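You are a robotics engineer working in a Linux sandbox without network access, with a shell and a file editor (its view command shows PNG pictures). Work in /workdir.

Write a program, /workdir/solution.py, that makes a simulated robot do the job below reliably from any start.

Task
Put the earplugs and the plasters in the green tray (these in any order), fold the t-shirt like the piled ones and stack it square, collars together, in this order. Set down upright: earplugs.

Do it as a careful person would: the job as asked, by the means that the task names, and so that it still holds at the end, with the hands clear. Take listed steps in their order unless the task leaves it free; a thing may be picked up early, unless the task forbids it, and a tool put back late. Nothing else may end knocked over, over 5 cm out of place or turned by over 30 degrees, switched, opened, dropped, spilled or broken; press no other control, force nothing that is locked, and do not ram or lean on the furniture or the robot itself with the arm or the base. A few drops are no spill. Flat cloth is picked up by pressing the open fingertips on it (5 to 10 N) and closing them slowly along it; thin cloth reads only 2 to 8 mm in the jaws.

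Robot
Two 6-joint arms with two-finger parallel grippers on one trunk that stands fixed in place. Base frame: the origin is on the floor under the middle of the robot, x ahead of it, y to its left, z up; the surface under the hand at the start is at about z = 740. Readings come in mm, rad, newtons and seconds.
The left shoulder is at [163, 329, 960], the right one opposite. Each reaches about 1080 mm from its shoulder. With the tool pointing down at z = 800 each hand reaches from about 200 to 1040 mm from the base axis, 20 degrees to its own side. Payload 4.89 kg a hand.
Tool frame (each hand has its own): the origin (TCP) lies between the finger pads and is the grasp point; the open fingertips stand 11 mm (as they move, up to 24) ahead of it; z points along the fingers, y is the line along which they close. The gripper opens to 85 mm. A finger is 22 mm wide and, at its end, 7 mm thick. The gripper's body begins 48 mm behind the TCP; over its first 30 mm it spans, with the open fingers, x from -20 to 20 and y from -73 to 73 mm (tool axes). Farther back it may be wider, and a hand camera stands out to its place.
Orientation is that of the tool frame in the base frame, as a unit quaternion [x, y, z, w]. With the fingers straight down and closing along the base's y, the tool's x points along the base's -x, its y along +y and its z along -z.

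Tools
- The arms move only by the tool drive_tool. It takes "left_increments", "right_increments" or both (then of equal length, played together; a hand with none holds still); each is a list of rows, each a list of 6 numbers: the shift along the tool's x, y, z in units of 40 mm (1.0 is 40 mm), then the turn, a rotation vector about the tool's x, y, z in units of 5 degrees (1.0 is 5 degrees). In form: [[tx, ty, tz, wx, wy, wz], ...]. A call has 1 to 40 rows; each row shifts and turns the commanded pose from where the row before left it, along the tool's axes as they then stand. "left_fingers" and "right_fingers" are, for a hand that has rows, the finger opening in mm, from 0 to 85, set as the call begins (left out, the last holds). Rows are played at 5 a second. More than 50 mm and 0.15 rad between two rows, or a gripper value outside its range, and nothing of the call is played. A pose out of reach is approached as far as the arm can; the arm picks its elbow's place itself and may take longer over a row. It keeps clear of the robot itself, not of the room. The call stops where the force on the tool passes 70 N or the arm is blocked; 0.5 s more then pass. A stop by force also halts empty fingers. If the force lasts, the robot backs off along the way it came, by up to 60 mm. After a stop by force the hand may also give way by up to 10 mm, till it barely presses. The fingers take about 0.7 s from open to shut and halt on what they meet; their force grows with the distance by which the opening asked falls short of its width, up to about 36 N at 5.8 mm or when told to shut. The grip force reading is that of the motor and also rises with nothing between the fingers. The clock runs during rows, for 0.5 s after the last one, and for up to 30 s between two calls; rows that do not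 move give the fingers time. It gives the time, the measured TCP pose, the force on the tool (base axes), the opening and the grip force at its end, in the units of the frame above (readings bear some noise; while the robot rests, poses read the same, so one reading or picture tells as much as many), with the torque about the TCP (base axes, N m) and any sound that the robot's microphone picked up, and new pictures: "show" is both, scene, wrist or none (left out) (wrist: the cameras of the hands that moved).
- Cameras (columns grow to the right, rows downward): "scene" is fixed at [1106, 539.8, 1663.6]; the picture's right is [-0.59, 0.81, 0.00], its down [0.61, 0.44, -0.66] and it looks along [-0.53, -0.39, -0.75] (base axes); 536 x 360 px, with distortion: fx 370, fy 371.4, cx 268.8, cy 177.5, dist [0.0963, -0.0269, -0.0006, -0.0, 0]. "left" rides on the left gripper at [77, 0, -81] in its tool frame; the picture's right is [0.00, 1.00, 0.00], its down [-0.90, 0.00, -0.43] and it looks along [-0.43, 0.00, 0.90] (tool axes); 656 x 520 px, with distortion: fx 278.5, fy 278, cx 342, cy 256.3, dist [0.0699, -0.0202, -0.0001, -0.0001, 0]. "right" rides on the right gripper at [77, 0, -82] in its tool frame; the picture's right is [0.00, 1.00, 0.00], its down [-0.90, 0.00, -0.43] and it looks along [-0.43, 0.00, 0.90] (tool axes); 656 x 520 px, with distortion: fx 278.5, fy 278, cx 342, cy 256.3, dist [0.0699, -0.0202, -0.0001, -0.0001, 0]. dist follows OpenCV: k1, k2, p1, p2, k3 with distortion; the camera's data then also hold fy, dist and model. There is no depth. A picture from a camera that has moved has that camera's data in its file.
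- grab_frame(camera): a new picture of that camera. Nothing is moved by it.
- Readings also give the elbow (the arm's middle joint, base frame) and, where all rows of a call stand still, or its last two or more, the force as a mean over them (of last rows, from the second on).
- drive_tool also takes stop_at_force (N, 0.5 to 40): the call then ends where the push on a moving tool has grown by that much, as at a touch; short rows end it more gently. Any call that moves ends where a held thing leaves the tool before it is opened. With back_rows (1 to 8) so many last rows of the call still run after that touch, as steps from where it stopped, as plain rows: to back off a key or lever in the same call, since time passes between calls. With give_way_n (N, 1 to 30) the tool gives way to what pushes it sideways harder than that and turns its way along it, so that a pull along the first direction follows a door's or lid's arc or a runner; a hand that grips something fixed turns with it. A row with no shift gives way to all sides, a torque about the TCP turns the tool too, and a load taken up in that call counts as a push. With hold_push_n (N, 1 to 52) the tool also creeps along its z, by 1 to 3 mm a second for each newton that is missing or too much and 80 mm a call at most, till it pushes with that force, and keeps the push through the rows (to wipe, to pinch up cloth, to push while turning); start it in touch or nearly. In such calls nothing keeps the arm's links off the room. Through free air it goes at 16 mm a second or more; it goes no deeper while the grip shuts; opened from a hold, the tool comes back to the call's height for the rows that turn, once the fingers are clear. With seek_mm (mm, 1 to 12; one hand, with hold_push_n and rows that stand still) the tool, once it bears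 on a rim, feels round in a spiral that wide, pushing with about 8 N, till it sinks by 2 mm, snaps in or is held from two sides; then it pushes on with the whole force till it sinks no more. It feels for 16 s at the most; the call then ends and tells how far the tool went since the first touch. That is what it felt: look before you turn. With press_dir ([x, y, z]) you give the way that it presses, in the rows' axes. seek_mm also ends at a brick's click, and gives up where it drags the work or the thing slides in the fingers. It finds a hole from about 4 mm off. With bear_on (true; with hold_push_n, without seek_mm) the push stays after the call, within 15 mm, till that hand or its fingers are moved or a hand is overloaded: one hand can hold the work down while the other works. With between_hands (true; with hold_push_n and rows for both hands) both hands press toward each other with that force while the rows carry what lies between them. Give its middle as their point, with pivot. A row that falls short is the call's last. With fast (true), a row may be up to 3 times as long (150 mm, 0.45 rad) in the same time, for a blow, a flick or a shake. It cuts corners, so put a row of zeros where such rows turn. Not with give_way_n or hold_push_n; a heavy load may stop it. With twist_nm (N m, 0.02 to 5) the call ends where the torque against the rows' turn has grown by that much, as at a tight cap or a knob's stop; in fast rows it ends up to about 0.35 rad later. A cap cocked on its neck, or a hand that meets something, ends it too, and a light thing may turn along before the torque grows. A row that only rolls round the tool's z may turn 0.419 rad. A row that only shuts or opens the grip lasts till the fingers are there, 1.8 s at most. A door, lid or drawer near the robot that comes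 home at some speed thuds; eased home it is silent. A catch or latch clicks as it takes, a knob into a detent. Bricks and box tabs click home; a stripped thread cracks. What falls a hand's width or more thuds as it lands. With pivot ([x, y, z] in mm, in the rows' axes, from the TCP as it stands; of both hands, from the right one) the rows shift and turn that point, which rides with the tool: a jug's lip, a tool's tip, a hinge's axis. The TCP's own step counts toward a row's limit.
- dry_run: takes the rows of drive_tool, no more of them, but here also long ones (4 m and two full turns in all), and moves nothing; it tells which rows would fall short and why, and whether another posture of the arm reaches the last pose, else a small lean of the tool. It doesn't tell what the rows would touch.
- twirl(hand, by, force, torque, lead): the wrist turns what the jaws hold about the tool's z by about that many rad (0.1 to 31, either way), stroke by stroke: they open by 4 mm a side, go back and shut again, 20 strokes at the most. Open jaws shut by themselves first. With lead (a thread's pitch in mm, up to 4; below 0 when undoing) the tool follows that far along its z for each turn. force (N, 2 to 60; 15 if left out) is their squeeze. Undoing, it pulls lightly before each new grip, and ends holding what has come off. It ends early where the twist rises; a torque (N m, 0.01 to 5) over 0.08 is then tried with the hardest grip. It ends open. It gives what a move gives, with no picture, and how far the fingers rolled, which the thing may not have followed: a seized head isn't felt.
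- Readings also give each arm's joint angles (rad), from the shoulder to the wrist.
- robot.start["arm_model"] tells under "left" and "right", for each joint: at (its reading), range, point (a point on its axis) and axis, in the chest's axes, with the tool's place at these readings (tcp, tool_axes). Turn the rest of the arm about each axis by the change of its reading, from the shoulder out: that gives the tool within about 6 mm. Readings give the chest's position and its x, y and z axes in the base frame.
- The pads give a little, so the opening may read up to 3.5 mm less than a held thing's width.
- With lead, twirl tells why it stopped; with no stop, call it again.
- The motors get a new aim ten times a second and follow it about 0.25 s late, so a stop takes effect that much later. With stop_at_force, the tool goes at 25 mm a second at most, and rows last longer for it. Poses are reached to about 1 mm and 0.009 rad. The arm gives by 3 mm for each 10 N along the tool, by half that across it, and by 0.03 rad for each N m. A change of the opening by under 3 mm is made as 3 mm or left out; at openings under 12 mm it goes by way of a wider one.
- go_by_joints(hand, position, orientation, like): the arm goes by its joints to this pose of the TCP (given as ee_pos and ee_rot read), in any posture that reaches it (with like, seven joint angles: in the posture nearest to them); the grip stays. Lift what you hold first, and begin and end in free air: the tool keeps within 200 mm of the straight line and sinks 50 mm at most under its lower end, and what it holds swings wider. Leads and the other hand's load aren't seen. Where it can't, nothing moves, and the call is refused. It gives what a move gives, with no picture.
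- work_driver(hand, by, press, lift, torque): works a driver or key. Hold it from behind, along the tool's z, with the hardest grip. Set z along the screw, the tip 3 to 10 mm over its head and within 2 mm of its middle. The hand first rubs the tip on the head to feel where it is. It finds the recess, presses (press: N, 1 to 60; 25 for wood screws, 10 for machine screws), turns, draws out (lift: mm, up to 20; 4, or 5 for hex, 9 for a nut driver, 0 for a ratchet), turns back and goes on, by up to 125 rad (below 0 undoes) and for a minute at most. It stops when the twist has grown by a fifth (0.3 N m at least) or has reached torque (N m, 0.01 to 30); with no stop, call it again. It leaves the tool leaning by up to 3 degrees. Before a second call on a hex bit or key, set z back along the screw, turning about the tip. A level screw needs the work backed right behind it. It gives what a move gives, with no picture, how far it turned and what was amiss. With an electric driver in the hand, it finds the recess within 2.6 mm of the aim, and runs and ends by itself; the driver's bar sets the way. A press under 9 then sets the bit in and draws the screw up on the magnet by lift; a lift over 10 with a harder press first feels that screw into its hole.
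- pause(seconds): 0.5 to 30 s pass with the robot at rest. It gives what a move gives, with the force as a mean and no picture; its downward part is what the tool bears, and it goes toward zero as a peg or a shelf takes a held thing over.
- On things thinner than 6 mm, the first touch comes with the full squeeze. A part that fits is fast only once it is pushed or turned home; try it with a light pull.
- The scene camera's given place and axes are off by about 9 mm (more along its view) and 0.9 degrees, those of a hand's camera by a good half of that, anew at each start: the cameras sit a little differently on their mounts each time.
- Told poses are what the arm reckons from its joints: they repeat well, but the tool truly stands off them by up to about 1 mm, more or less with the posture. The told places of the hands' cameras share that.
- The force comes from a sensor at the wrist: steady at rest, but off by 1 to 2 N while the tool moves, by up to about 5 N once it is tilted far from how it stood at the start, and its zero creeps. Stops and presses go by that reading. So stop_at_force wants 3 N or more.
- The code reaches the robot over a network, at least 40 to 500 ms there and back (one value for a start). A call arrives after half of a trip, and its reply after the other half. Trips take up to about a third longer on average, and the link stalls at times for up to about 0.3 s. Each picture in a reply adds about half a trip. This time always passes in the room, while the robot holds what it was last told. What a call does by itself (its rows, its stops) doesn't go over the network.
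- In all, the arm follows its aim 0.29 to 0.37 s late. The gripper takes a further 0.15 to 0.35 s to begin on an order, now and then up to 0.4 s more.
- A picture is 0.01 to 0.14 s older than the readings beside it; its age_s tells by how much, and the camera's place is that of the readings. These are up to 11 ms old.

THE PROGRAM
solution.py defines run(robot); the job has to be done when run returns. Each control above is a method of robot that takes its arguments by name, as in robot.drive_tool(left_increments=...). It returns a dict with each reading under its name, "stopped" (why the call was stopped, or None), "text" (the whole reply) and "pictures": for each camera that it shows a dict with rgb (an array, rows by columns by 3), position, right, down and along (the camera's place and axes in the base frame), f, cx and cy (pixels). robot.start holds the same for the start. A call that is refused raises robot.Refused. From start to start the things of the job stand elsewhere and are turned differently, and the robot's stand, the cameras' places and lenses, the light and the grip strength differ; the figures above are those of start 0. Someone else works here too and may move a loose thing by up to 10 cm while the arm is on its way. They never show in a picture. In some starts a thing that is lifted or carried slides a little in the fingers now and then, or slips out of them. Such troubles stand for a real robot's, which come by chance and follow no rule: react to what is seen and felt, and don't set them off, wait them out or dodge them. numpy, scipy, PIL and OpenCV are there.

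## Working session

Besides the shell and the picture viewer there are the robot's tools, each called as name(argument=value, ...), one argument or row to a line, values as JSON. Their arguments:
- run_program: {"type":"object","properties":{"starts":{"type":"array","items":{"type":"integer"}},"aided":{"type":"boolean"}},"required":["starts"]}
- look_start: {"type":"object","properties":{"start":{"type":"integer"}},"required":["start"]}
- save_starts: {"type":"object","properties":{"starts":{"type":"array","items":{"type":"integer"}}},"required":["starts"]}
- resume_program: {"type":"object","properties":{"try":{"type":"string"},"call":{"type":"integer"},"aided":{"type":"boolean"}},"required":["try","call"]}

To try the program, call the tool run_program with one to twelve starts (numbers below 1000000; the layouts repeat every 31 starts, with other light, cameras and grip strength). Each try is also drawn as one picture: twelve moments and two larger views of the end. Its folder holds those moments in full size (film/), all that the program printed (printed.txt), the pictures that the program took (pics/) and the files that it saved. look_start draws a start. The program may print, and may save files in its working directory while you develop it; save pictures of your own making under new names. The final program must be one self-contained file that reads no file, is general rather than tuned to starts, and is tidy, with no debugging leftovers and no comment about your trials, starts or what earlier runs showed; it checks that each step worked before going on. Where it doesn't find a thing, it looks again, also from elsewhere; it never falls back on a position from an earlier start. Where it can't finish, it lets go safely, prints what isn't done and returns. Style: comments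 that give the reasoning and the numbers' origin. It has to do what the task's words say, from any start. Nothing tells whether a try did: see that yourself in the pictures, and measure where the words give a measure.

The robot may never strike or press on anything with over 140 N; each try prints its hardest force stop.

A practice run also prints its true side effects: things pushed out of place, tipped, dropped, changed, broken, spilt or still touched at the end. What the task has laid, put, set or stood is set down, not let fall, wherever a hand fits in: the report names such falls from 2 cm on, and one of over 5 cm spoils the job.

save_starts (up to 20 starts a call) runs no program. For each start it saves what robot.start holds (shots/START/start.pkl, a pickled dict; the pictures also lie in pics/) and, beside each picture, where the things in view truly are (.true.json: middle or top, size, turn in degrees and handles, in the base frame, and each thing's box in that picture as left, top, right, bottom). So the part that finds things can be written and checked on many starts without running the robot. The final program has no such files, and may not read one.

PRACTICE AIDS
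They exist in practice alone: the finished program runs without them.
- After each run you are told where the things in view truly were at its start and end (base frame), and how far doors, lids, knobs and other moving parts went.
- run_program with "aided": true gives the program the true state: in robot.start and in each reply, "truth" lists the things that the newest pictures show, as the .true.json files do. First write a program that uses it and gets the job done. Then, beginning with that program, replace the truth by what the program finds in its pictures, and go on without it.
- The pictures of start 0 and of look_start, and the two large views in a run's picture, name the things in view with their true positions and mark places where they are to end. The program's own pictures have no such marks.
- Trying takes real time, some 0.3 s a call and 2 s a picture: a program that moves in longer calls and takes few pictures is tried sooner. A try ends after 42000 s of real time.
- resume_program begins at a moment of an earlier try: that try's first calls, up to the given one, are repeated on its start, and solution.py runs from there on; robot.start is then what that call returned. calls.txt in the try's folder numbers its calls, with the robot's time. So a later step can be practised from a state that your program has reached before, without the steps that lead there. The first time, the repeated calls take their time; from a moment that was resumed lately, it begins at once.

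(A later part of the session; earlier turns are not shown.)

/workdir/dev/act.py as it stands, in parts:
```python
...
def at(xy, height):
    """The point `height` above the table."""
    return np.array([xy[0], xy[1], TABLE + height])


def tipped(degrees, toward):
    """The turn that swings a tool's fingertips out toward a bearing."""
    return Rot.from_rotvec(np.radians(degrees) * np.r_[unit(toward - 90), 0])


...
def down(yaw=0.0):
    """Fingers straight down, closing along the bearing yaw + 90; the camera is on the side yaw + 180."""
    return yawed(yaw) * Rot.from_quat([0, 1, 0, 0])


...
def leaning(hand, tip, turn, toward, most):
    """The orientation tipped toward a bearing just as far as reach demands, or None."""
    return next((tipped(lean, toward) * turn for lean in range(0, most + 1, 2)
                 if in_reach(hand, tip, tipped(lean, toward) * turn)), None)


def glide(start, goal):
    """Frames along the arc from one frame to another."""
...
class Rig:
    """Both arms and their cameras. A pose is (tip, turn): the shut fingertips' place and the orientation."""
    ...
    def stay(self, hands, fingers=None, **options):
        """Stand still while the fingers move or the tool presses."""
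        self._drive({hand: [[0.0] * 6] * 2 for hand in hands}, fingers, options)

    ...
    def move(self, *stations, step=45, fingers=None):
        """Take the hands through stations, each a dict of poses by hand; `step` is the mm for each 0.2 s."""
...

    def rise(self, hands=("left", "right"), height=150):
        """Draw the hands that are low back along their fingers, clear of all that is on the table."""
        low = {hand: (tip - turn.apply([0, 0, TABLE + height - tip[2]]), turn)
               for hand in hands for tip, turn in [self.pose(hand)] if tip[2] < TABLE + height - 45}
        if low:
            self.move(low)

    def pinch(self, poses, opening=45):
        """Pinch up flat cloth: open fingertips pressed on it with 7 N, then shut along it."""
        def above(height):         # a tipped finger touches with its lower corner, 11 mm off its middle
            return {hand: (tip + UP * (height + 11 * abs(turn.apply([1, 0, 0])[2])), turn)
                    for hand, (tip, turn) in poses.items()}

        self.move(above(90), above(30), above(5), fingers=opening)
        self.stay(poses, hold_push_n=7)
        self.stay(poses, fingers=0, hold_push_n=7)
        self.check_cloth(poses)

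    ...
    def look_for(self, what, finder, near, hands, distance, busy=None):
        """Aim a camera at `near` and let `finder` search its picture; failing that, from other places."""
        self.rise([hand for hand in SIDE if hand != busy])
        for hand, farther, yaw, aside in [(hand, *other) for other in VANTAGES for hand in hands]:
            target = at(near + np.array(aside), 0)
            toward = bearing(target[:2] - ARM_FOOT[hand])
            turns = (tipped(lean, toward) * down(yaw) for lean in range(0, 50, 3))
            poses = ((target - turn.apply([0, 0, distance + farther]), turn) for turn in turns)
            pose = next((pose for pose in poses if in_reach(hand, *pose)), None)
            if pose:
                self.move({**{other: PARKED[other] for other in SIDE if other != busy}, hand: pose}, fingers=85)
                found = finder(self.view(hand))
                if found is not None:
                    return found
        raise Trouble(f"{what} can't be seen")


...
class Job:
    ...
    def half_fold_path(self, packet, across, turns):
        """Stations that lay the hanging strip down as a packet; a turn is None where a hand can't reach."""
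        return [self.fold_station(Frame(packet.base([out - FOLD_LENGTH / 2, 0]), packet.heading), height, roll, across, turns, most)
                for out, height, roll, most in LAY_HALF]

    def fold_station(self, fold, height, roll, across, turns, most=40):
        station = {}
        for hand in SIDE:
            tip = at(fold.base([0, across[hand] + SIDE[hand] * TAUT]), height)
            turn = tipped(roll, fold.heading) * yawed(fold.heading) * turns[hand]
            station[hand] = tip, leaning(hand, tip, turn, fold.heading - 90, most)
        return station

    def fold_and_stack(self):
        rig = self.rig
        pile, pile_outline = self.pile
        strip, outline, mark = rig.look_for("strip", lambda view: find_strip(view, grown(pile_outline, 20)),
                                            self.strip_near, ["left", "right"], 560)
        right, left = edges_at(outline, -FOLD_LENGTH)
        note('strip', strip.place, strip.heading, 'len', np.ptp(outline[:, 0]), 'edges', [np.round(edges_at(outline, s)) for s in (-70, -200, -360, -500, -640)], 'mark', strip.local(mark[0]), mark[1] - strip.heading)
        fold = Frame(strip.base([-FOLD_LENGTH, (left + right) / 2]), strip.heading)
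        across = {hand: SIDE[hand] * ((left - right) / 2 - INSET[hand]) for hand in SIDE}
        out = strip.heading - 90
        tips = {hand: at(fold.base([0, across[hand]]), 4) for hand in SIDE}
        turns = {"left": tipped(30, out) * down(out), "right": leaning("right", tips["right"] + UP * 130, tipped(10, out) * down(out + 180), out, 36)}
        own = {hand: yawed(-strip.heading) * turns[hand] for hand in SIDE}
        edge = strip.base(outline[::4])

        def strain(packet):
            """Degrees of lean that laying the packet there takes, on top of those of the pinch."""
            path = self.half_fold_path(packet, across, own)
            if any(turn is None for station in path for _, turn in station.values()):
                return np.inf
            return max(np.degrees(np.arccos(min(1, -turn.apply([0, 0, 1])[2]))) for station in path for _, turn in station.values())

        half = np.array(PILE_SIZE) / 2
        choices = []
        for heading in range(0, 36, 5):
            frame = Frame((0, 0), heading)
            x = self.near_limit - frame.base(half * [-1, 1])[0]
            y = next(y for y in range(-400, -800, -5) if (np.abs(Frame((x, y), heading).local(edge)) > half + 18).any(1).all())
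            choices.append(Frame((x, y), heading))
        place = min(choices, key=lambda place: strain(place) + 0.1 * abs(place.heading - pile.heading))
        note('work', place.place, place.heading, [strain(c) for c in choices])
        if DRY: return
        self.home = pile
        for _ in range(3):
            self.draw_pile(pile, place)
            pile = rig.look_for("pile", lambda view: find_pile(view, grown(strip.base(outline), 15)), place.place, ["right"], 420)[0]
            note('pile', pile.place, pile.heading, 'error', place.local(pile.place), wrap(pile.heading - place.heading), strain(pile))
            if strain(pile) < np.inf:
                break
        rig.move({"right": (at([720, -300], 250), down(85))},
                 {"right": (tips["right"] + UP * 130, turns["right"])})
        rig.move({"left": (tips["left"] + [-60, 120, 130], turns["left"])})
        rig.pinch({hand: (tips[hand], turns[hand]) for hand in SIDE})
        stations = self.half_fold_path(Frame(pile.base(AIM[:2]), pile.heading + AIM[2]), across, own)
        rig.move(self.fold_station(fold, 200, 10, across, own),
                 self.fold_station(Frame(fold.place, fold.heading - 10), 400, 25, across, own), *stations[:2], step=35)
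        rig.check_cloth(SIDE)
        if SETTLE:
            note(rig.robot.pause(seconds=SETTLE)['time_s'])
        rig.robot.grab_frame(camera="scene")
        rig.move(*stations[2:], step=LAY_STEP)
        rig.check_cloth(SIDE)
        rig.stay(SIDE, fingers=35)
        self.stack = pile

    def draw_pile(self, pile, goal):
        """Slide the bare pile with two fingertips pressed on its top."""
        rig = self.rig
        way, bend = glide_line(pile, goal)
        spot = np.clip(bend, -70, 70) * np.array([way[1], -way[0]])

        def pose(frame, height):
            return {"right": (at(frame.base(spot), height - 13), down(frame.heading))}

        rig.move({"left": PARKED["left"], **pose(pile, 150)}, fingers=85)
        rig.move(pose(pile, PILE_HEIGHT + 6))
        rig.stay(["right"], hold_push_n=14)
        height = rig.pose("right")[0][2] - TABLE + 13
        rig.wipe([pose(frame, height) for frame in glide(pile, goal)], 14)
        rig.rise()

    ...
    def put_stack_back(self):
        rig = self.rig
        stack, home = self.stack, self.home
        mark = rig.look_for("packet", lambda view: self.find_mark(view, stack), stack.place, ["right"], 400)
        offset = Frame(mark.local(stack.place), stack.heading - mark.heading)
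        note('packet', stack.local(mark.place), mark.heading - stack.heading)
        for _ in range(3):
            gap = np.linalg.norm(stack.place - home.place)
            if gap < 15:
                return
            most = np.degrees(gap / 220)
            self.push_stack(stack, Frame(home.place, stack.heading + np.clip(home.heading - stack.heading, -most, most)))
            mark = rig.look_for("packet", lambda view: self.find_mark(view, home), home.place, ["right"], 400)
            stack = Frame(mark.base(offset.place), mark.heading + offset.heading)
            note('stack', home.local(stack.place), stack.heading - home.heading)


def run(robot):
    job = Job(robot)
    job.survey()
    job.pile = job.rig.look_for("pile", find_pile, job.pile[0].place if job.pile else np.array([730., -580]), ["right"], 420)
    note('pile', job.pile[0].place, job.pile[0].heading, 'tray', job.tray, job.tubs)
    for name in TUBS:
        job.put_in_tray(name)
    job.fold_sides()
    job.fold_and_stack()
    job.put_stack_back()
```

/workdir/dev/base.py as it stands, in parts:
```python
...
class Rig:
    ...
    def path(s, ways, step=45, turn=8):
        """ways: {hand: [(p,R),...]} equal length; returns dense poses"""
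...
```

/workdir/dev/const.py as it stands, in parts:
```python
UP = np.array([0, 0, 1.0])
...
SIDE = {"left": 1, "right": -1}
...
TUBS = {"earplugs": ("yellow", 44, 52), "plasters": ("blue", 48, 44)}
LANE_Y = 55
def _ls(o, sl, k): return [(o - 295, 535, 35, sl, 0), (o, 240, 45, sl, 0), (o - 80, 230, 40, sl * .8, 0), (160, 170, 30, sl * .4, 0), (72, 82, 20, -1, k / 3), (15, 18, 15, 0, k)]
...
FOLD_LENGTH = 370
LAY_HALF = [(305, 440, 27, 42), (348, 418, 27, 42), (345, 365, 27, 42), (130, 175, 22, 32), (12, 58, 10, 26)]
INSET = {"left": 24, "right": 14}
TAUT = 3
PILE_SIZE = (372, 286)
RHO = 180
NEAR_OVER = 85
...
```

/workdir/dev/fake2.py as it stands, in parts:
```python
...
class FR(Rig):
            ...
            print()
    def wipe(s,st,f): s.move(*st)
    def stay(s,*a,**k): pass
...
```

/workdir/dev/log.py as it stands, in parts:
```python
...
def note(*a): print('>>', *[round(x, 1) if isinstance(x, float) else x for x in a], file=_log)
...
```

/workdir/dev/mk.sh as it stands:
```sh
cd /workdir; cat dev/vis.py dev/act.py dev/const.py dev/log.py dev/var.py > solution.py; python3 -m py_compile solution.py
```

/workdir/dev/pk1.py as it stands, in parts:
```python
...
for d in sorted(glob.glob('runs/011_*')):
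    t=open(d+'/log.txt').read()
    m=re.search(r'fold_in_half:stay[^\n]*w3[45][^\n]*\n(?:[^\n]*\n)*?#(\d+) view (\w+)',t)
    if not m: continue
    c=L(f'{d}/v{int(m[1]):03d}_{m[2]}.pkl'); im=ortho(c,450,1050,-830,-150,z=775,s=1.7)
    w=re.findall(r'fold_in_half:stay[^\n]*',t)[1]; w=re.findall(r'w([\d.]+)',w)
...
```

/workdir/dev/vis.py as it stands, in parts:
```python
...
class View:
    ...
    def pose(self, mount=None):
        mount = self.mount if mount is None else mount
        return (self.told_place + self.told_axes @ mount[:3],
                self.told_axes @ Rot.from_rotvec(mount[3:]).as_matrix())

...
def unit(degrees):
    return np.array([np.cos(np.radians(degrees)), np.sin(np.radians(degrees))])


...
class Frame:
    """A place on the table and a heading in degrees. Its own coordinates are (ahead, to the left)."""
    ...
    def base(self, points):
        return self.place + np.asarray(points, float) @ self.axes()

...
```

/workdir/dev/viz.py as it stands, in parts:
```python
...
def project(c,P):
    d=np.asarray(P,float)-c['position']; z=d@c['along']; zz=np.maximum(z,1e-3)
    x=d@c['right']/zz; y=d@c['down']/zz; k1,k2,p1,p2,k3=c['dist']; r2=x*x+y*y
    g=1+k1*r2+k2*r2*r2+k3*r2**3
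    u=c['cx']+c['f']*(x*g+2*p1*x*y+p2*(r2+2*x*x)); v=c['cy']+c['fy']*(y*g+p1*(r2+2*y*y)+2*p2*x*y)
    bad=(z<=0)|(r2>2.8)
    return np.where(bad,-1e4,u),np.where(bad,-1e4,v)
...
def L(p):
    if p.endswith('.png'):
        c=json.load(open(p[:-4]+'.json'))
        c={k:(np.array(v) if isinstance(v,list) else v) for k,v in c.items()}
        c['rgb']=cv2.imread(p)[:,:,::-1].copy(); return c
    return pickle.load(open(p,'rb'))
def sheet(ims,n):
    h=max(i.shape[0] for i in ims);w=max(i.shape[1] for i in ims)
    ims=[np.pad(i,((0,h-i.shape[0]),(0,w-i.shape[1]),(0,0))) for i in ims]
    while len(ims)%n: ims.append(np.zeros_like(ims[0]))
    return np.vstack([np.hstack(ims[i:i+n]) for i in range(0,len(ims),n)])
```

```bash
cd /workdir; cat > dev/pk2.py <<'E'
import sys,glob,os,re; sys.path.insert(0,'dev')
from viz import *
# packet view after the lay-down, turned into the pile's frame, with the pile's outline
def pile_ortho(c,place,heading,z=785,s=1.25,w=300,h=290):
    A,B=np.meshgrid(np.arange(h,-h,-s),np.arange(w,-w,-s),indexing='ij'); t=np.radians(heading)
    P=np.stack([place[0]+A*np.cos(t)-B*np.sin(t),place[1]+A*np.sin(t)+B*np.cos(t),np.full_like(A,z,dtype=float)],-1)
    from scipy.spatial.transform import Rotation as R
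    ax=np.array([c['right'],c['down'],c['along']]).T; m=c['mount']; ax2=ax@R.from_rotvec(m[3:]).as_matrix()
    c=dict(c,position=c['position']+ax@m[:3],right=ax2[:,0],down=ax2[:,1],along=ax2[:,2])
    u,v=project(c,P); im=cv2.remap(c['rgb'][:,:,::-1].copy(),u.astype(np.float32),v.astype(np.float32),cv2.INTER_CUBIC)
    for g,col in ((0,(255,255,0)),(25,(0,255,0))):
        cv2.rectangle(im,(int((w-143-g)/s),int((h-186-g)/s)),(int((w+143+g)/s),int((h+186+g)/s)),col,1)
    return im
if __name__=='__main__':
  ims=[]
  for d in sorted(sum((glob.glob('runs/'+a+'*') for a in sys.argv[1:]),[])):
    t=open(d+'/log.txt').read()
    for m in re.finditer(r'#(\d+) view (\w+)\n>> packet',t):
        p=re.findall(r'>> pile \[\s*(\S+)\s+(\S+)\s*\] (\S+)',t[:m.start()])[-1]
        c=L(f'{d}/v{int(m[1]):03d}_{m[2]}.pkl'); im=pile_ortho(c,[float(p[0]),float(p[1])],float(p[2]),w=240,h=260)
        cv2.putText(im,d.split('start')[-1],(5,25),0,.8,(255,255,255),2); ims.append(im)
  cv2.imwrite('v/a.png',sheet(ims,3))
E
python3 dev/pk2.py 013; sed -n '/>> strip/,$p' runs/013_start62/log.txt | grep -v look_for | cut -c1-210; for s in 75 66 65 78; do echo == $s; sed -n '/>> strip/,$p' runs/013_start$s/log.txt | grep ">>\|stack:stay\|left the" | cut -c1-210; done
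```

```text
>> strip [872.3 387.4] 82.6 len 687.1 edges [array([-136.,  145.]), array([-141.,  140.]), array([-145.,  140.]), array([-143.,  141.]), array([-138.,  147.])] mark [-170.1    2.3] 89.9
>> work [ 716.4 -535. ] 35.0 [inf, inf, inf, inf, np.float64(72.52885973228476), np.float64(68.89259615732762), np.float64(67.08137642894621), np.float64(65.27553946739964)]
#48 t112 r949 draw_pile:move |l [481,560,1070] F[0,-1,0] w85.3 |r [870,-662,878] F[0,0,0] w85.3  
#49 t114 r953 draw_pile:move |r [868,-661,771] F[0,-1,0] w85.3  
#50 t116 r956 draw_pile:stay |r [868,-662,763] F[-1,0,6] w85.3  
#51 t119 r975 draw_pile:wipe |r [770,-491,762] F[4,-6,12] w86.3  
#52 t121 r981 draw_pile:move |r [767,-488,883] F[-1,0,0] w85.3  
#54 view right
>> pile [ 724.9 -544.5] 33.2 error [  1.5 -12.6] -1.8 74.4
#55 t129 r999 fold_and_stack:move |r [955,3,873] F[0,1,0] w85.3  
#56 t132 r1006 fold_and_stack:move |l [651,156,873] F[-1,0,-1] w85.3  
#57 t134 r1017 fold_and_stack:move |l [711,35,756] F[0,0,0] w45.2 |r [954,4,754] F[0,1,0] w45.2  
#58 t135 r1044 fold_and_stack:stay |l [713,34,750] F[0,-1,-1] w45.2 |r [955,4,749] F[0,0,1] w45.2  
#59 t141 r1251 fold_and_stack:stay |l [717,34,749] F[-2,0,8] w3.6 |r [959,4,748] F[0,2,8] w6.0  
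#60 t148 r1444 fold_and_stack:move |l [796,-354,1154] F[1,0,-3] w3.1 |r [934,-563,1155] F[0,1,0] w5.2  
#61 t153 r1599 fold_and_stack:move |l [512,-539,800] F[2,1,-2] w3.1 |r [650,-747,800] F[1,2,2] w5.7  
#62 t155 r1661 fold_and_stack:stay |l [512,-539,800] F[1,1,-2] w35.1 |r [650,-747,799] F[0,1,0] w35.6  
#65 view right
>> packet [9.8 3.4] 0.1
>> push 90 -66.0 [ -11.5 -158.4] -23.8
#66 t164 r1726 push_stack:move |r [673,-345,879] F[-1,1,0] w84.8  
#67 t166 r1744 push_stack:move |r [679,-353,744] F[-1,1,0] w84.8  
#68 t171 r1905 push_stack:move |r [836,-490,745] F[-1,0,-1] w84.8  
#69 t173 r1908 push_stack:move |r [825,-418,871] F[-2,0,-1] w84.8  
#71 view right
>> stack [-29.8   7.9] -11.5
>> push 180 73.0 [30.7 -1.8] 8.0
#72 t179 r1922 push_stack:move |r [530,-745,880] F[0,1,1] w84.8  
#73 t180 r1925 push_stack:move |r [540,-746,744] F[0,1,1] w84.8  
#74 t183 r1964 push_stack:move |r [583,-780,746] F[0,1,0] w84.8  
#75 t185 r1967 push_stack:move |r [511,-787,870] F[1,1,0] w84.8  
#77 view right
>> stack [ 0.7 -2.6] -4.2
== 75
>> strip [871.4 387.3] 82.3 len 693.7 edges [array([-137.,  147.]), array([-141.,  139.]), array([-144.,  136.]), array([-141.,  138.]), array([-136.,  144.])] mark [-171.7    2.3] 89.7
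>> work [ 713.6 -530. ] 30.0 [inf, inf, inf, inf, inf, np.float64(70.70860620941178), np.float64(67.08137642894624), np.float64(67.08137642894623)]
#52 t118 r924 draw_pile:move |r [758,-475,852] F[0,0,0] w85.1 stopped in row 3 (right hand): the held thing left the tool; the commanded pose is now the [('stopped in row 3 (right hand)', 'the held thing left t
<run_path>.Trouble: stopped in row 3 (right hand): the held thing left the tool; the commanded pose is now the measured one
== 66
>> strip [797.5 389. ] 82.3 len 690.4 edges [array([-134.,  146.]), array([-139.,  139.]), array([-145.,  140.]), array([-142.,  140.]), array([-133.,  140.])] mark [-170.1    2.4] 90.2
>> work [ 657. -525.] 25.0 [np.float64(61.682655268332134), np.float64(58.11989215270196), np.float64(58.119892152701944), np.float64(56.35201167613815), np.float64(56.35201167613814), np.float64(54.59450693645
#52 t114 r943 draw_pile:move |r [588,-513,842] F[0,0,-1] w85.0 stopped in row 3 (right hand): the held thing left the tool; the commanded pose is now the [('stopped in row 3 (right hand)', 'the held thing left 
<run_path>.Trouble: stopped in row 3 (right hand): the held thing left the tool; the commanded pose is now the measured one
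== 65
>> strip [856.2 391. ] 82.0 len 695.6 edges [array([-139.,  150.]), array([-144.,  143.]), array([-146.,  141.]), array([-142.,  142.]), array([-138.,  148.])] mark [-175.     6.8] 90.2
>> work [ 712.4 -535. ] 35.0 [inf, inf, inf, inf, np.float64(70.7086062094118), np.float64(68.89259615732763), np.float64(65.27553946739967), np.float64(63.47573042020344)]
>> pile [ 717.1 -535.5] 33.7 error [ 3.6 -3.1] -1.3 65.3
#62 t149 r1141 fold_and_stack:stay |l [691,40,751] F[0,0,1] w45.1 |r [939,6,748] F[-1,-2,0] w45.1  
#63 t156 r1345 fold_and_stack:stay |l [695,40,748] F[-1,1,7] w4.9 |r [942,6,748] F[0,0,7] w6.6  
#66 t171 r1836 fold_and_stack:stay |l [504,-529,799] F[1,0,1] w35.3 |r [647,-742,798] F[0,0,-1] w35.3  
>> packet [4.  5.3] 1.3
>> push 180 -73.0 [ 41.5 -42.8] -15.5
>> stack [ 4.4 21.6] 9.2
>> push 90 -116.0 [ -7.8 -20.6] -5.7
>> stack [ 0.7 -4.8] 2.9
== 78
>> strip [819.3 387.2] 82.6 len 688.2 edges [array([-136.,  142.]), array([-141.,  140.]), array([-144.,  139.]), array([-143.,  141.]), array([-139.,  145.])] mark [-169.5    2.7] 89.5
>> work [ 637. -490.] 10.0 [np.float64(59.89709015752251), np.float64(59.89709015752254), np.float64(56.35201167613813), np.float64(56.35201167613814), np.float64(56.35201167613814), np.float64(56.3520116761381
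>> pile [ 641.8 -495. ] 5.9 error [ 3.9 -5.7] -4.1 68.9
#58 t128 r1004 fold_and_stack:stay |l [660,35,750] F[0,-1,0] w45.3 |r [900,4,746] F[-1,0,0] w44.7  
#59 t131 r1090 fold_and_stack:stay |l [664,34,748] F[0,-2,7] w3.3 |r [901,4,746] F[-1,0,8] w4.5  
#62 t145 r1553 fold_and_stack:stay |l [458,-396,798] F[0,-1,-1] w34.8 |r [483,-643,799] F[0,0,0] w34.8  
>> packet [14.2 -0.3] 1.2
>> push 90 30.3 [  62.2 -157.3] -11.6
>> stack [-34.4  -5.3] -12.1
>> push -180 73.0 [32.5 12.5] 9.1
>> stack [ -1.8 -11.1] -6.6
```

View /workdir/v/a.png

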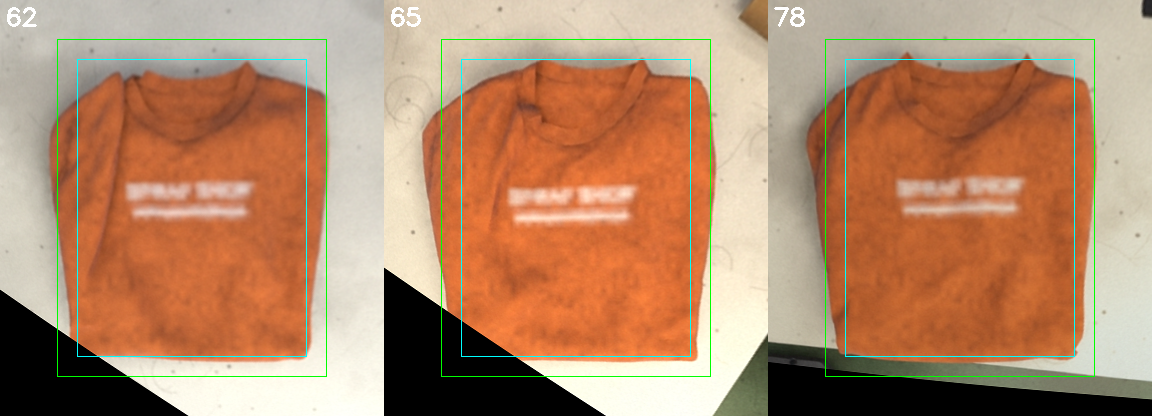

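```bash
cd /workdir; ls runs/013_start62/pics | tail -8; python3 - <<'E'
import cv2,glob,sys; sys.path.insert(0,'dev')
from viz import *
ims=[]
for s in (62,65,78):
    f=sorted(glob.glob(f'runs/013_start{s}/pics/*scene*.png'))[-1]
    im=cv2.imread(f); ims.append(cv2.resize(im[0:200,20:240],None,fx=2.2,fy=2.2,interpolation=cv2.INTER_CUBIC))
for s in (62,65,78):
    f=sorted(glob.glob(f'runs/013_start{s}/v*_right.pkl'))[-1]
    ims.append(L(f)['rgb'][0:440,86:570,::-1])
cv2.imwrite('v/a.png',sheet(ims,3))
E
```

```text
080_scene.json
080_scene.png
086_right.json
086_right.png
094_right.json
094_right.png
101_right.json
101_right.png
```

View /workdir/v/a.png

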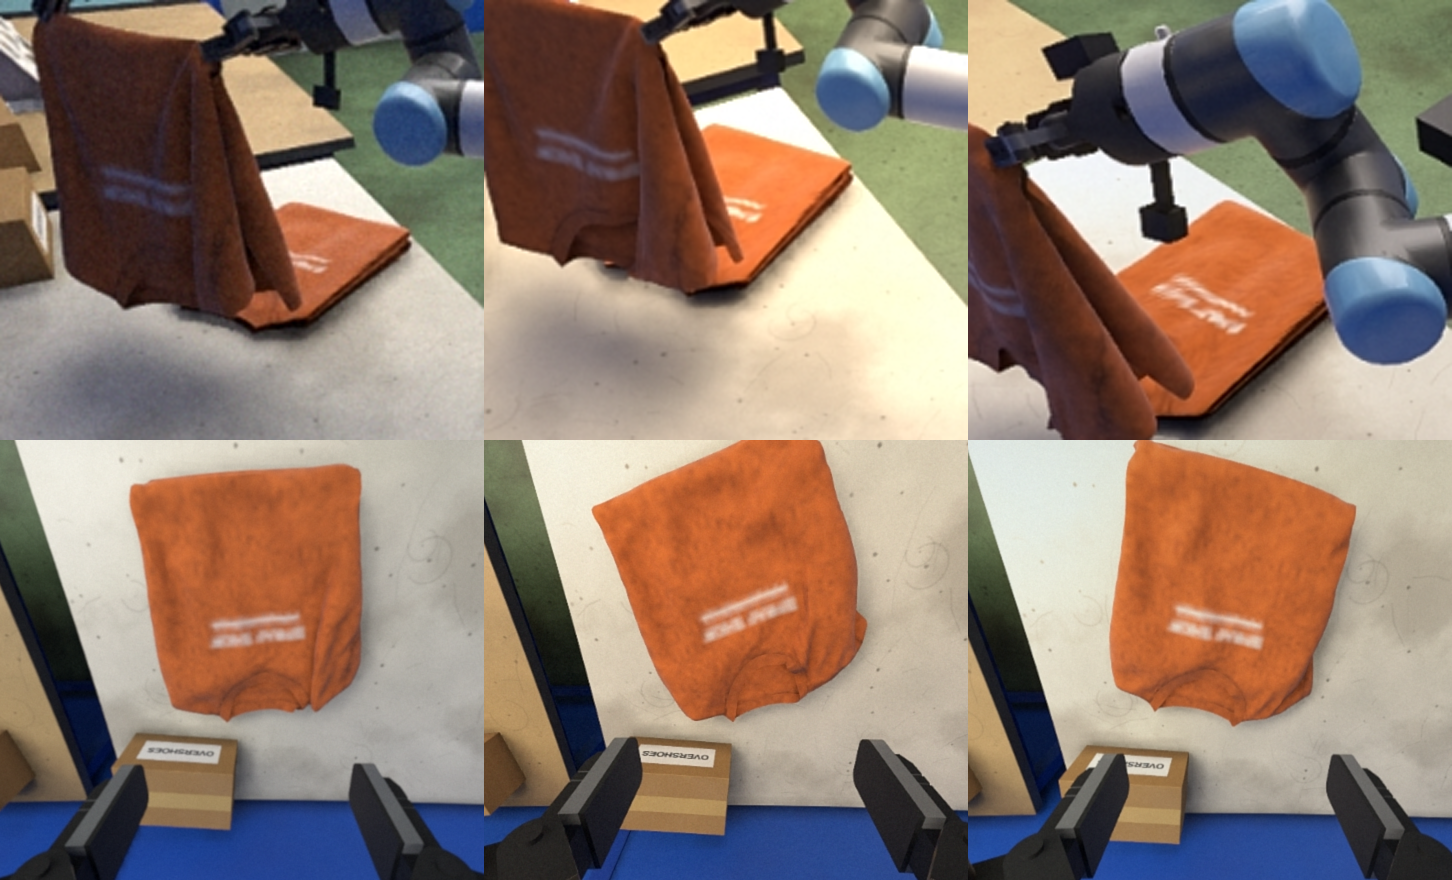

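View /workdir/runs/013_start78/film.png

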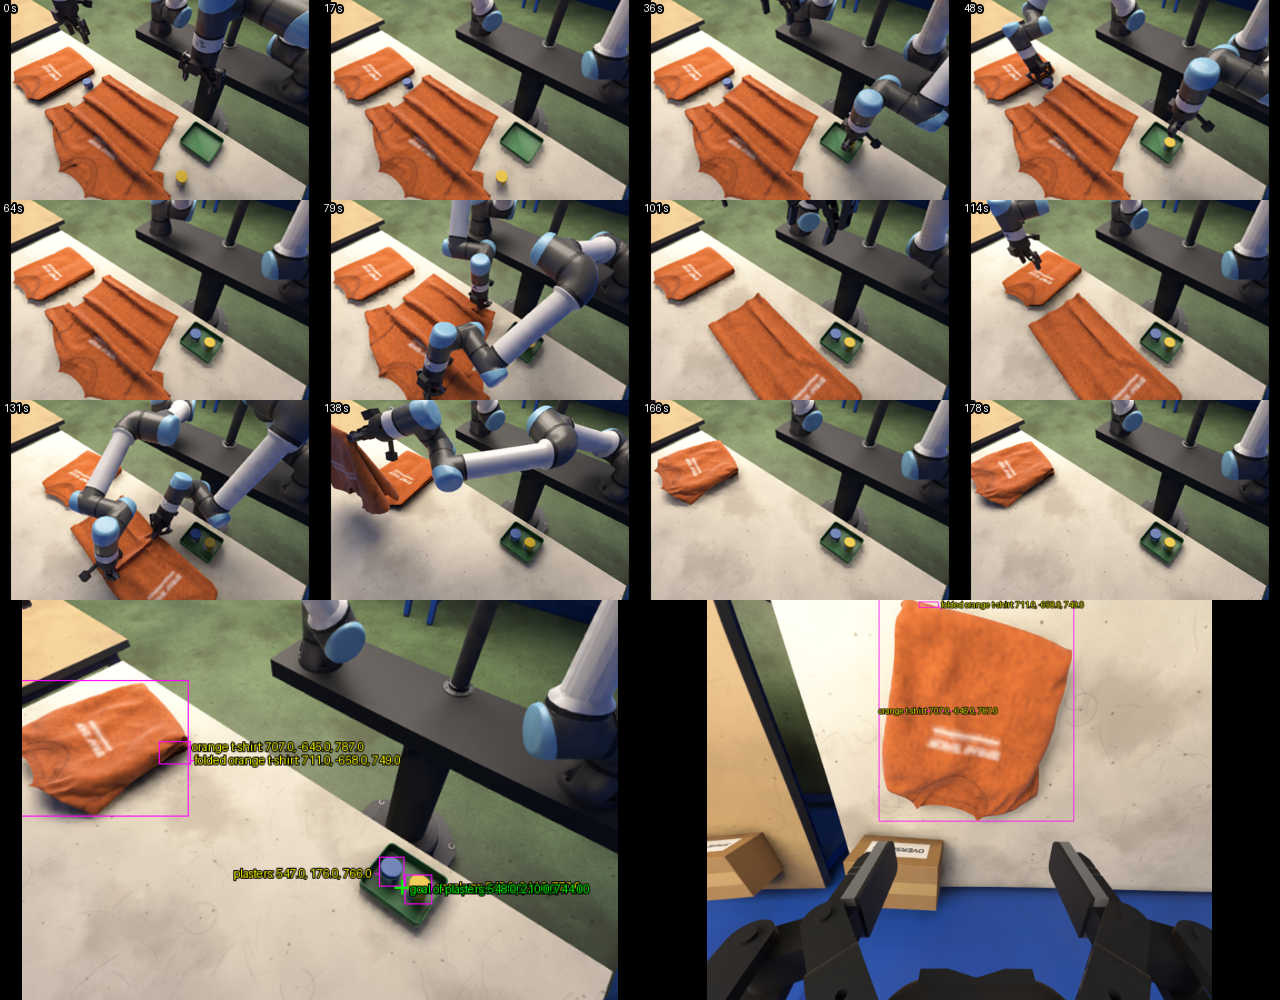

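```bash
cd /workdir; cat > dev/e8.py <<'E'


def run(robot):
    rig = Rig(robot)
    fold = Frame((FX, 70), 82.5); out = -7.5
    for rl, ll, ry, ly in COMBOS:
        def st(half):
            return {"left": (at(fold.base([0, half]), 110), tipped(ll, out + ly) * down(out + ly)),
                    "right": (at(fold.base([0, -85]), 110), tipped(rl, out + ry) * down(out + ry + FLIP))}
        try:
            if FLIP and rig.pose("right")[0][2] > 950: rig.move({"right": (at([720, -300], 250), down(85))})
            rig.move({"right": st(0)["right"]}, fingers=70)
            rig.move({"left": (st(200)["left"][0] + [0, 120, 0], st(0)["left"][1])}, fingers=70)
            rig.move(st(200))
            rig.move(st(20), step=15)
        except Trouble as e:
            pass
        note('combo', rl, ll, ry, ly, 'gap', np.linalg.norm(rig.pose("left")[0] - rig.pose("right")[0]), 'right off', np.linalg.norm(rig.pose("right")[0] - st(0)["right"][0]))
        try: rig.move({"left": (st(200)["left"][0] + [0, 200, 0], st(0)["left"][1])})
        except Trouble: pass
E
cat > dev/var7.py <<'E'
_C=[(20,30,0,0),(20,40,0,0),(20,50,0,0),(20,30,15,-15),(20,30,25,-25),(10,30,0,0),(10,40,0,0),(20,40,15,-15)]
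VARIANTS={62:dict(FX=825,FLIP=180,COMBOS=_C),63:dict(FX=825,FLIP=0,COMBOS=_C),64:dict(FX=730,FLIP=180,COMBOS=[(0,20,0,0),(0,30,0,0),(0,40,0,0),(-10,20,0,0),(-10,30,0,0),(10,30,0,0),(10,30,20,-20)])}
E
cat dev/vis.py dev/act.py dev/const.py dev/e8.py dev/log.py dev/var7.py > solution.py; python3 -m py_compile solution.py
```

```text
(no output)
```

run_program(
  starts=[62,63,64],
  aided=true,
)

```text
start 62: the program ran to its end; ended at 78 s after 40 calls; force stops 0; side effects: none; picture: runs/014_start62/film.png
truly, at the start (base frame, mm): earplugs middle [814.0, 331.0, 766.0], turned -122.0 degrees; green tray top [598.0, 210.0, 744.0], turned -90.0 degrees; plasters middle [726.0, -457.0, 762.0], turned -109.0 degrees; orange t-shirt middle [807.0, -129.0, 750.0], its own corners (two of the hem, then the upper outer ends) [[550.0, 56.0, 742.0], [574.0, -418.0, 750.0], [947.0, -443.0, 743.0], [871.0, 238.0, 766.0]], the middle of its top edge [1035.0, -86.0, 742.0], 70% lying open; green tray middle [598.0, 210.0, 755.0], turned -90.0 degrees
truly, at the end (base frame, mm): earplugs middle [814.0, 331.0, 766.0], turned -122.0 degrees; green tray top [598.0, 210.0, 744.0], turned -90.0 degrees; orange t-shirt middle [807.0, -129.0, 750.0], its own corners (two of the hem, then the upper outer ends) [[550.0, 56.0, 742.0], [574.0, -418.0, 750.0], [947.0, -443.0, 743.0], [871.0, 238.0, 766.0]], the middle of its top edge [1035.0, -86.0, 742.0], 70% lying open; green tray middle [598.0, 210.0, 755.0], turned -90.0 degrees

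start 63: the program ran to its end; ended at 82 s after 39 calls; force stops 0; side effects: none; picture: runs/014_start63/film.png
truly, at the start (base frame, mm): earplugs middle [705.0, 324.0, 766.0], turned -100.0 degrees; green tray top [548.0, 310.0, 744.0], turned -90.0 degrees; plasters middle [674.0, -347.0, 762.0], turned -101.0 degrees; orange t-shirt middle [757.0, -29.0, 750.0], its own corners (two of the hem, then the upper outer ends) [[500.0, 156.0, 742.0], [524.0, -318.0, 750.0], [897.0, -343.0, 743.0], [821.0, 338.0, 766.0]], the middle of its top edge [985.0, 14.0, 742.0], 70% lying open; green tray middle [548.0, 310.0, 755.0], turned -90.0 degrees
truly, at the end (base frame, mm): earplugs middle [705.0, 324.0, 766.0], turned -100.0 degrees; green tray top [548.0, 310.0, 744.0], turned -90.0 degrees; plasters middle [674.0, -347.0, 762.0], turned -101.0 degrees; orange t-shirt middle [757.0, -29.0, 750.0], its own corners (two of the hem, then the upper outer ends) [[500.0, 156.0, 742.0], [524.0, -318.0, 750.0], [897.0, -343.0, 743.0], [821.0, 338.0, 766.0]], the middle of its top edge [985.0, 14.0, 742.0], 70% lying open; green tray middle [548.0, 310.0, 755.0], turned -90.0 degrees

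start 64: the program ran to its end; ended at 71 s after 35 calls; force stops 0; side effects: none; picture: runs/014_start64/film.png
truly, at the start (base frame, mm): earplugs middle [642.0, 412.0, 766.0], turned 82.0 degrees; green tray top [498.0, 310.0, 744.0], turned -90.0 degrees; plasters middle [718.0, -364.0, 762.0], turned -105.0 degrees; orange t-shirt middle [707.0, -29.0, 750.0], its own corners (two of the hem, then the upper outer ends) [[450.0, 156.0, 742.0], [474.0, -318.0, 750.0], [847.0, -343.0, 743.0], [771.0, 338.0, 766.0]], the middle of its top edge [935.0, 14.0, 742.0], 70% lying open; green tray middle [498.0, 310.0, 755.0], turned -90.0 degrees; folded orange t-shirt middle [621.0, -567.0, 769.0], turned -93.0 degrees
truly, at the end (base frame, mm): earplugs middle [642.0, 412.0, 766.0], turned 82.0 degrees; green tray top [498.0, 310.0, 744.0], turned -90.0 degrees; orange t-shirt middle [707.0, -29.0, 750.0], its own corners (two of the hem, then the upper outer ends) [[450.0, 156.0, 742.0], [474.0, -318.0, 750.0], [847.0, -343.0, 743.0], [771.0, 338.0, 766.0]], the middle of its top edge [935.0, 14.0, 742.0], 70% lying open; green tray middle [498.0, 310.0, 755.0], turned -90.0 degrees
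```

```bash
cd /workdir; for s in 62 63 64; do grep ">> combo\|Error" runs/014_start$s/log.txt; echo; done; sed -n 4,7p runs/014_start62/log.txt | cut -c1-400
```

```text
>> combo 20 30 0 0 gap 122.9 right off 0.5
>> combo 20 40 0 0 gap 104.7 right off 0.8
>> combo 20 50 0 0 gap 104.9 right off 0.5
>> combo 20 30 15 -15 gap 104.9 right off 1.3
>> combo 20 30 25 -25 gap 104.1 right off 2.4
>> combo 10 30 0 0 gap 303.7 right off 2.3
>> combo 10 40 0 0 gap 95.8 right off 10.8
>> combo 20 40 15 -15 gap 105.1 right off 0.6

>> combo 20 30 0 0 gap 121.2 right off 0.4
>> combo 20 40 0 0 gap 104.9 right off 0.3
>> combo 20 50 0 0 gap 106.0 right off 1.0
>> combo 20 30 15 -15 gap 104.9 right off 0.2
>> combo 20 30 25 -25 gap 105.5 right off 1.0
>> combo 10 30 0 0 gap 97.5 right off 9.9
>> combo 10 40 0 0 gap 300.1 right off 10.7
>> combo 20 40 15 -15 gap 105.5 right off 0.5

>> combo 0 20 0 0 gap 106.0 right off 0.8
>> combo 0 30 0 0 gap 104.4 right off 0.4
>> combo 0 40 0 0 gap 104.6 right off 0.2
>> combo -10 20 0 0 gap 98.6 right off 9.1
>> combo -10 30 0 0 gap 300.7 right off 9.4
>> combo 10 30 0 0 gap 103.8 right off 0.2
>> combo 10 30 20 -20 gap 105.6 right off 1.5

#3 t8 r25 run:move |l [626,216,851] F[0,-1,-1] w70.5  
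#4 t9 r30 run:move |l [627,95,849] F[0,0,-2] w70.5 |r [909,59,850] F[0,1,0] w70.5  
#5 t12 r40 run:move |l [787,75,851] F[0,-1,-2] w70.5 |r [909,59,850] F[0,1,0] w70.5  [('left hand out of reach, approached as far as the arm can', 'row 12 (row 12: the arm would meet the other arm; short by 3.0 mm and 0.0 rad)')]
>> combo 20 30 0 0 gap 122.9 right off 0.5
```

```bash
cd /workdir; python3 - <<'E'
s=open('dev/act.py').read()
s=s.replace('''        across = {hand: SIDE[hand] * ((left - right) / 2 - INSET[hand]) for hand in SIDE}
''','''        across = {hand: SIDE[hand] * ((left - right) / 2 - INSET) - 5 for hand in SIDE}
''')
s=s.replace('''        turns = {"left": tipped(30, out) * down(out), "right": leaning("right", tips["right"] + UP * 130, tipped(10, out) * down(out + 180), out, 36)}
''','''        turns = {"right": leaning("right", tips["right"] + UP * 130, tipped(4, out) * down(out + 180), out, 42)}
        turns["left"] = tipped(12, out) * turns["right"] * Rot.from_euler("z", np.pi)
''')
s=s.replace('''        return [self.fold_station(Frame(packet.base([out - FOLD_LENGTH / 2, 0]), packet.heading), height, roll, across, turns, most)
''','''        deep = OPENING / 2 - 22
        return [self.fold_station(Frame(packet.base([out + deep * (out < 200) - FOLD_LENGTH / 2, 0]), packet.heading), height - deep * (out > 200), roll, across, turns, most)
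''')
s=s.replace('''rig.pinch({hand: (tips[hand], turns[hand]) for hand in SIDE})''','''rig.pinch({hand: (tips[hand], turns[hand]) for hand in SIDE}, OPENING, PRESS)''')
s=s.replace("def pinch(self, poses, opening=45):","def pinch(self, poses, opening=45, press=7):").replace("hold_push_n=7","hold_push_n=press")
s=s.replace("rig.stay(SIDE, fingers=35)","rig.stay(SIDE, fingers=RELEASE)")
s=s.replace('''    def rise(self, hands=("left", "right"), height=150):''','''    def rise(self, hands=("left", "right"), height=150, fingers=None):''').replace("            self.move(low)\n","            self.move(low, fingers=fingers)\n")
s=s.replace('''**pose(pile, 150)}, fingers=85)''','''**pose(pile, 150)}, fingers=76)''').replace('''for frame in glide(pile, goal)], 14)
        rig.rise()''','''for frame in glide(pile, goal)], 14)
        rig.rise(fingers=85)''')
s=s.replace('''            target = at(near + np.array(aside), 0)
''','''            target = at(near + np.array(aside) - 45 * unit(yaw), 0)
''')
s=s.replace('''["right"], 420)''','''["right"], 460)''').replace('''["right"], 400)''','''["right"], 440)''')
s=s.replace('''np.array([730., -580])''','''job.tray[0] + [170, -885]''')
open('dev/act.py','w').write(s)
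c=open('dev/const.py').read()
c=c.replace('INSET = {"left": 24, "right": 14}','INSET, OPENING, PRESS, RELEASE = 55, 70, 7, 35').replace('LANE_Y = 55','LANE_Y = 80').replace('RHO = 180','RHO = 150')
c=c.replace("(305, 440, 27, 42), (348, 418, 27, 42), (345, 365, 27, 42), (130, 175, 22, 32), (12, 58, 10, 26)","(305, 440, 27, 54), (348, 418, 27, 54), (345, 365, 27, 54), (130, 175, 27, 42), (12, 58, 27, 36)")
open('dev/const.py','w').write(c)
E
cat > dev/var.py <<'E'
VARIANTS = {66: dict(INSET=55), 78: dict(INSET=70), 63: dict(INSET=42, OPENING=80), 67: dict(INSET=55, OPENING=85, PRESS=10),
            68: dict(INSET=62, OPENING=55), 64: dict(INSET=82), 75: dict(INSET=55, PRESS=5)}
E
sed -i 's/def wipe(s,st,f)/def rise(s,*a,**k): pass\n    def wipe(s,st,f)/' dev/fake2.py
python3 dev/fake2.py | sed 's/np.float64//g; s/\([0-9]\.[0-9]\)[0-9]*/\1/g' | grep -v "^r \[" | head -28; sh dev/mk.sh
```

```text
707 -129 [777. 424.] [855.  40.] work [ 563. -435.] 0.0 [(46.3), (47.9), (47.9), (49.5), (49.5), (51.1), (51.1), inf]
707 -29 [765. 424.] [843.  40.] work [ 563. -435.] 0.0 [(46.3), (47.9), (47.9), (49.5), (49.5), (51.1), (51.1), inf]
707 71 [753. 424.] [830.  40.] work [ 563. -435.] 0.0 [(46.3), (49.5), (49.5), (49.5), (51.1), (51.1), (52.8), inf]
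757 -129 [827. 424.] [905.  40.] work [ 613. -435.] 0.0 [(59.8), (59.8), (59.8), (59.8), (58.1), (58.1), (58.1), inf]
757 -29 [815. 424.] [893.  40.] work [ 613. -435.] 0.0 [(58.0), (58.0), (59.8), (59.8), (59.8), (59.8), (58.0), inf]
757 71 [803. 424.] [880.  40.] work [ 613. -435.] 0.0 [(58.0), (59.7), (61.4), (59.7), (61.4), (59.7), (59.7), inf]
807 -129 [877. 424.] [955.  40.] work [ 710. -505.] 30.0 [inf, inf, inf, inf, inf, inf, (70.7), inf]
807 -29 [865. 424.] [943.  40.] work [ 710. -505.] 30.0 [inf, inf, inf, inf, inf, inf, (72.5), inf]
807 71 [853. 424.] [930.  40.] work [ 663. -435.] 0.0 [inf, inf, inf, inf, inf, inf, inf, inf]
strip [877. 424.] 82.5 len 690.0 edges [array([-141.,  141.]), array([-141.,  141.]), array([-141.,  141.]), array([-141.,  141.]), array([-141.,  141.])] mark [0. 0.] -82.5
work [ 710. -505.] 30.0 [inf, inf, inf, inf, inf, inf, (70.7), inf]
l [ 480.  560. 1070.] lean 0 [('left', -36)] | r [ 869. -637.  877.] lean 0 [('right', 21)] | 
pile [ 710. -505.] 30.0 error [0. 0.] 0.0 70.7
l [689. 187. 874.] lean 34 [('left', 1)] | 
l [749.  67. 840.] lean 34 [('left', 10)] | r [919.  45. 838.] lean 22 [('right', 151)] | 
l [749.  67. 780.] lean 34 [('left', 10)] | r [919.  45. 778.] lean 22 [('right', 151)] | 
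l [749.  67. 755.] lean 34 [('left', 10)] | r [919.  45. 753.] lean 22 [('right', 151)] | 
l [746.  68. 940.] lean 35 [('left', 8)] | r [922.  45. 940.] lean 24 [('right', 150)] | 
l [ 749.   82. 1140.] lean 41 [('left', -9)] | r [ 919.   29. 1140.] lean 34 [('right', 138)] | 
l [ 772. -372. 1167.] lean 71 [('left', -22)] | r [ 861. -526. 1167.] lean 34 [('right', 132)] | 
l [ 809. -351. 1145.] lean 71 [('left', -23)] | r [ 898. -505. 1145.] lean 34 [('right', 130)] | 
l [ 806. -352. 1092.] lean 63 [('left', -25)] | r [ 895. -506. 1092.] lean 34 [('right', 130)] | 
l [ 631. -453.  915.] lean 46 [('left', -21)] | r [ 720. -607.  915.] lean 34 [('right', 143)] | 
l [ 529. -512.  798.] lean 49 [('left', -15)] | r [ 618. -666.  798.] lean 34 [('right', 154)] | 
packet [0. 0.] 0.0
push 90 -31.4 [   4. -176.] -33.0
stack [0. 0.] 3.0
```

```bash
cd /workdir; python3 - <<'E'
s=open('dev/act.py').read()
s=s.replace('''            frame = Frame((0, 0), heading)
            x = self.near_limit - frame.base(half * [-1, 1])[0]
''','''            x = self.near_limit + half[0]
''')
s=s.replace('tipped(12, out) * turns["right"]','tipped(8, out) * turns["right"]').replace('tipped(4, out) * down(out + 180), out, 42','tipped(6, out) * down(out + 180), out, 26')
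open('dev/act.py','w').write(s)
c=open('dev/const.py').read()
c=c.replace('LANE_Y = 80','LANE_Y = 90').replace("27, 54)","27, 60)").replace("27, 42)","27, 48)").replace("27, 36)","27, 44)")
open('dev/const.py','w').write(c)
E
python3 dev/fake2.py | sed 's/np.float64//g; s/\([0-9]\.[0-9]\)[0-9]*/\1/g' | grep -v "^r \[" | head -24; sh dev/mk.sh
```

```text
707 -129 [779. 434.] [856.  50.] work [ 563. -475.] 20.0 [(44.6), (44.6), (43.1), (43.1), (41.6), (41.6), (43.1), (44.6)]
707 -29 [766. 434.] [844.  50.] work [ 563. -475.] 20.0 [(44.6), (44.6), (43.1), (43.1), (41.6), (43.1), (43.1), (44.6)]
707 71 [754. 434.] [832.  50.] work [ 563. -475.] 20.0 [(44.6), (44.6), (43.1), (43.1), (41.6), (43.1), (44.6), (44.6)]
757 -129 [829. 434.] [906.  50.] work [ 613. -475.] 20.0 [(56.3), (52.9), (51.2), (49.5), (47.9), (47.9), (47.9), (49.5)]
757 -29 [816. 434.] [894.  50.] work [ 613. -475.] 20.0 [(56.2), (52.9), (51.2), (49.5), (47.9), (47.9), (47.9), (49.5)]
757 71 [804. 434.] [882.  50.] work [ 613. -485.] 25.0 [(56.2), (52.8), (51.1), (49.5), (49.5), (47.9), (49.5), (49.5)]
807 -129 [879. 434.] [956.  50.] work [ 663. -480.] 25.0 [inf, inf, (63.4), (59.8), (58.0), (54.5), (54.5), (54.5)]
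807 -29 [866. 434.] [944.  50.] work [ 663. -490.] 30.0 [inf, inf, (65.2), (59.8), (58.1), (56.3), (54.5), (54.5)]
807 71 [854. 434.] [932.  50.] work [ 663. -495.] 35.0 [inf, inf, (65.2), (59.9), (58.1), (56.4), (56.4), (54.6)]
strip [879. 434.] 82.5 len 690.0 edges [array([-141.,  141.]), array([-141.,  141.]), array([-141.,  141.]), array([-141.,  141.]), array([-141.,  141.])] mark [0. 0.] -82.5
work [ 663. -480.] 25.0 [inf, inf, (63.4), (59.8), (58.0), (54.5), (54.5), (54.5)]
l [ 480.  560. 1070.] lean 0 [('left', -36)] | r [ 846. -635.  877.] lean 0 [('right', 22)] | 
pile [ 663. -480.] 25.0 error [0. 0.] 0.0 54.5
l [690. 197. 874.] lean 32 [('left', 0)] | 
l [750.  77. 840.] lean 32 [('left', 9)] | r [921.  55. 838.] lean 24 [('right', 150)] | 
l [750.  77. 780.] lean 32 [('left', 9)] | r [921.  55. 778.] lean 24 [('right', 150)] | 
l [750.  77. 755.] lean 32 [('left', 9)] | r [921.  55. 753.] lean 24 [('right', 150)] | 
l [747.  78. 940.] lean 33 [('left', 7)] | r [924.  55. 940.] lean 26 [('right', 149)] | 
l [ 750.   92. 1140.] lean 40 [('left', -8)] | r [ 920.   39. 1140.] lean 36 [('right', 137)] | 
l [ 736. -353. 1167.] lean 53 [('left', -30)] | r [ 811. -514. 1167.] lean 36 [('right', 126)] | 
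l [ 775. -335. 1145.] lean 55 [('left', -31)] | r [ 850. -496. 1145.] lean 36 [('right', 124)] | 
l [ 773. -336. 1092.] lean 49 [('left', -32)] | r [ 848. -498. 1092.] lean 36 [('right', 124)] | 
l [ 589. -422.  915.] lean 41 [('left', -24)] | r [ 665. -583.  915.] lean 36 [('right', 137)] | 
l [ 482. -471.  798.] lean 41 [('left', -17)] | r [ 558. -633.  798.] lean 36 [('right', 150)] | 
```

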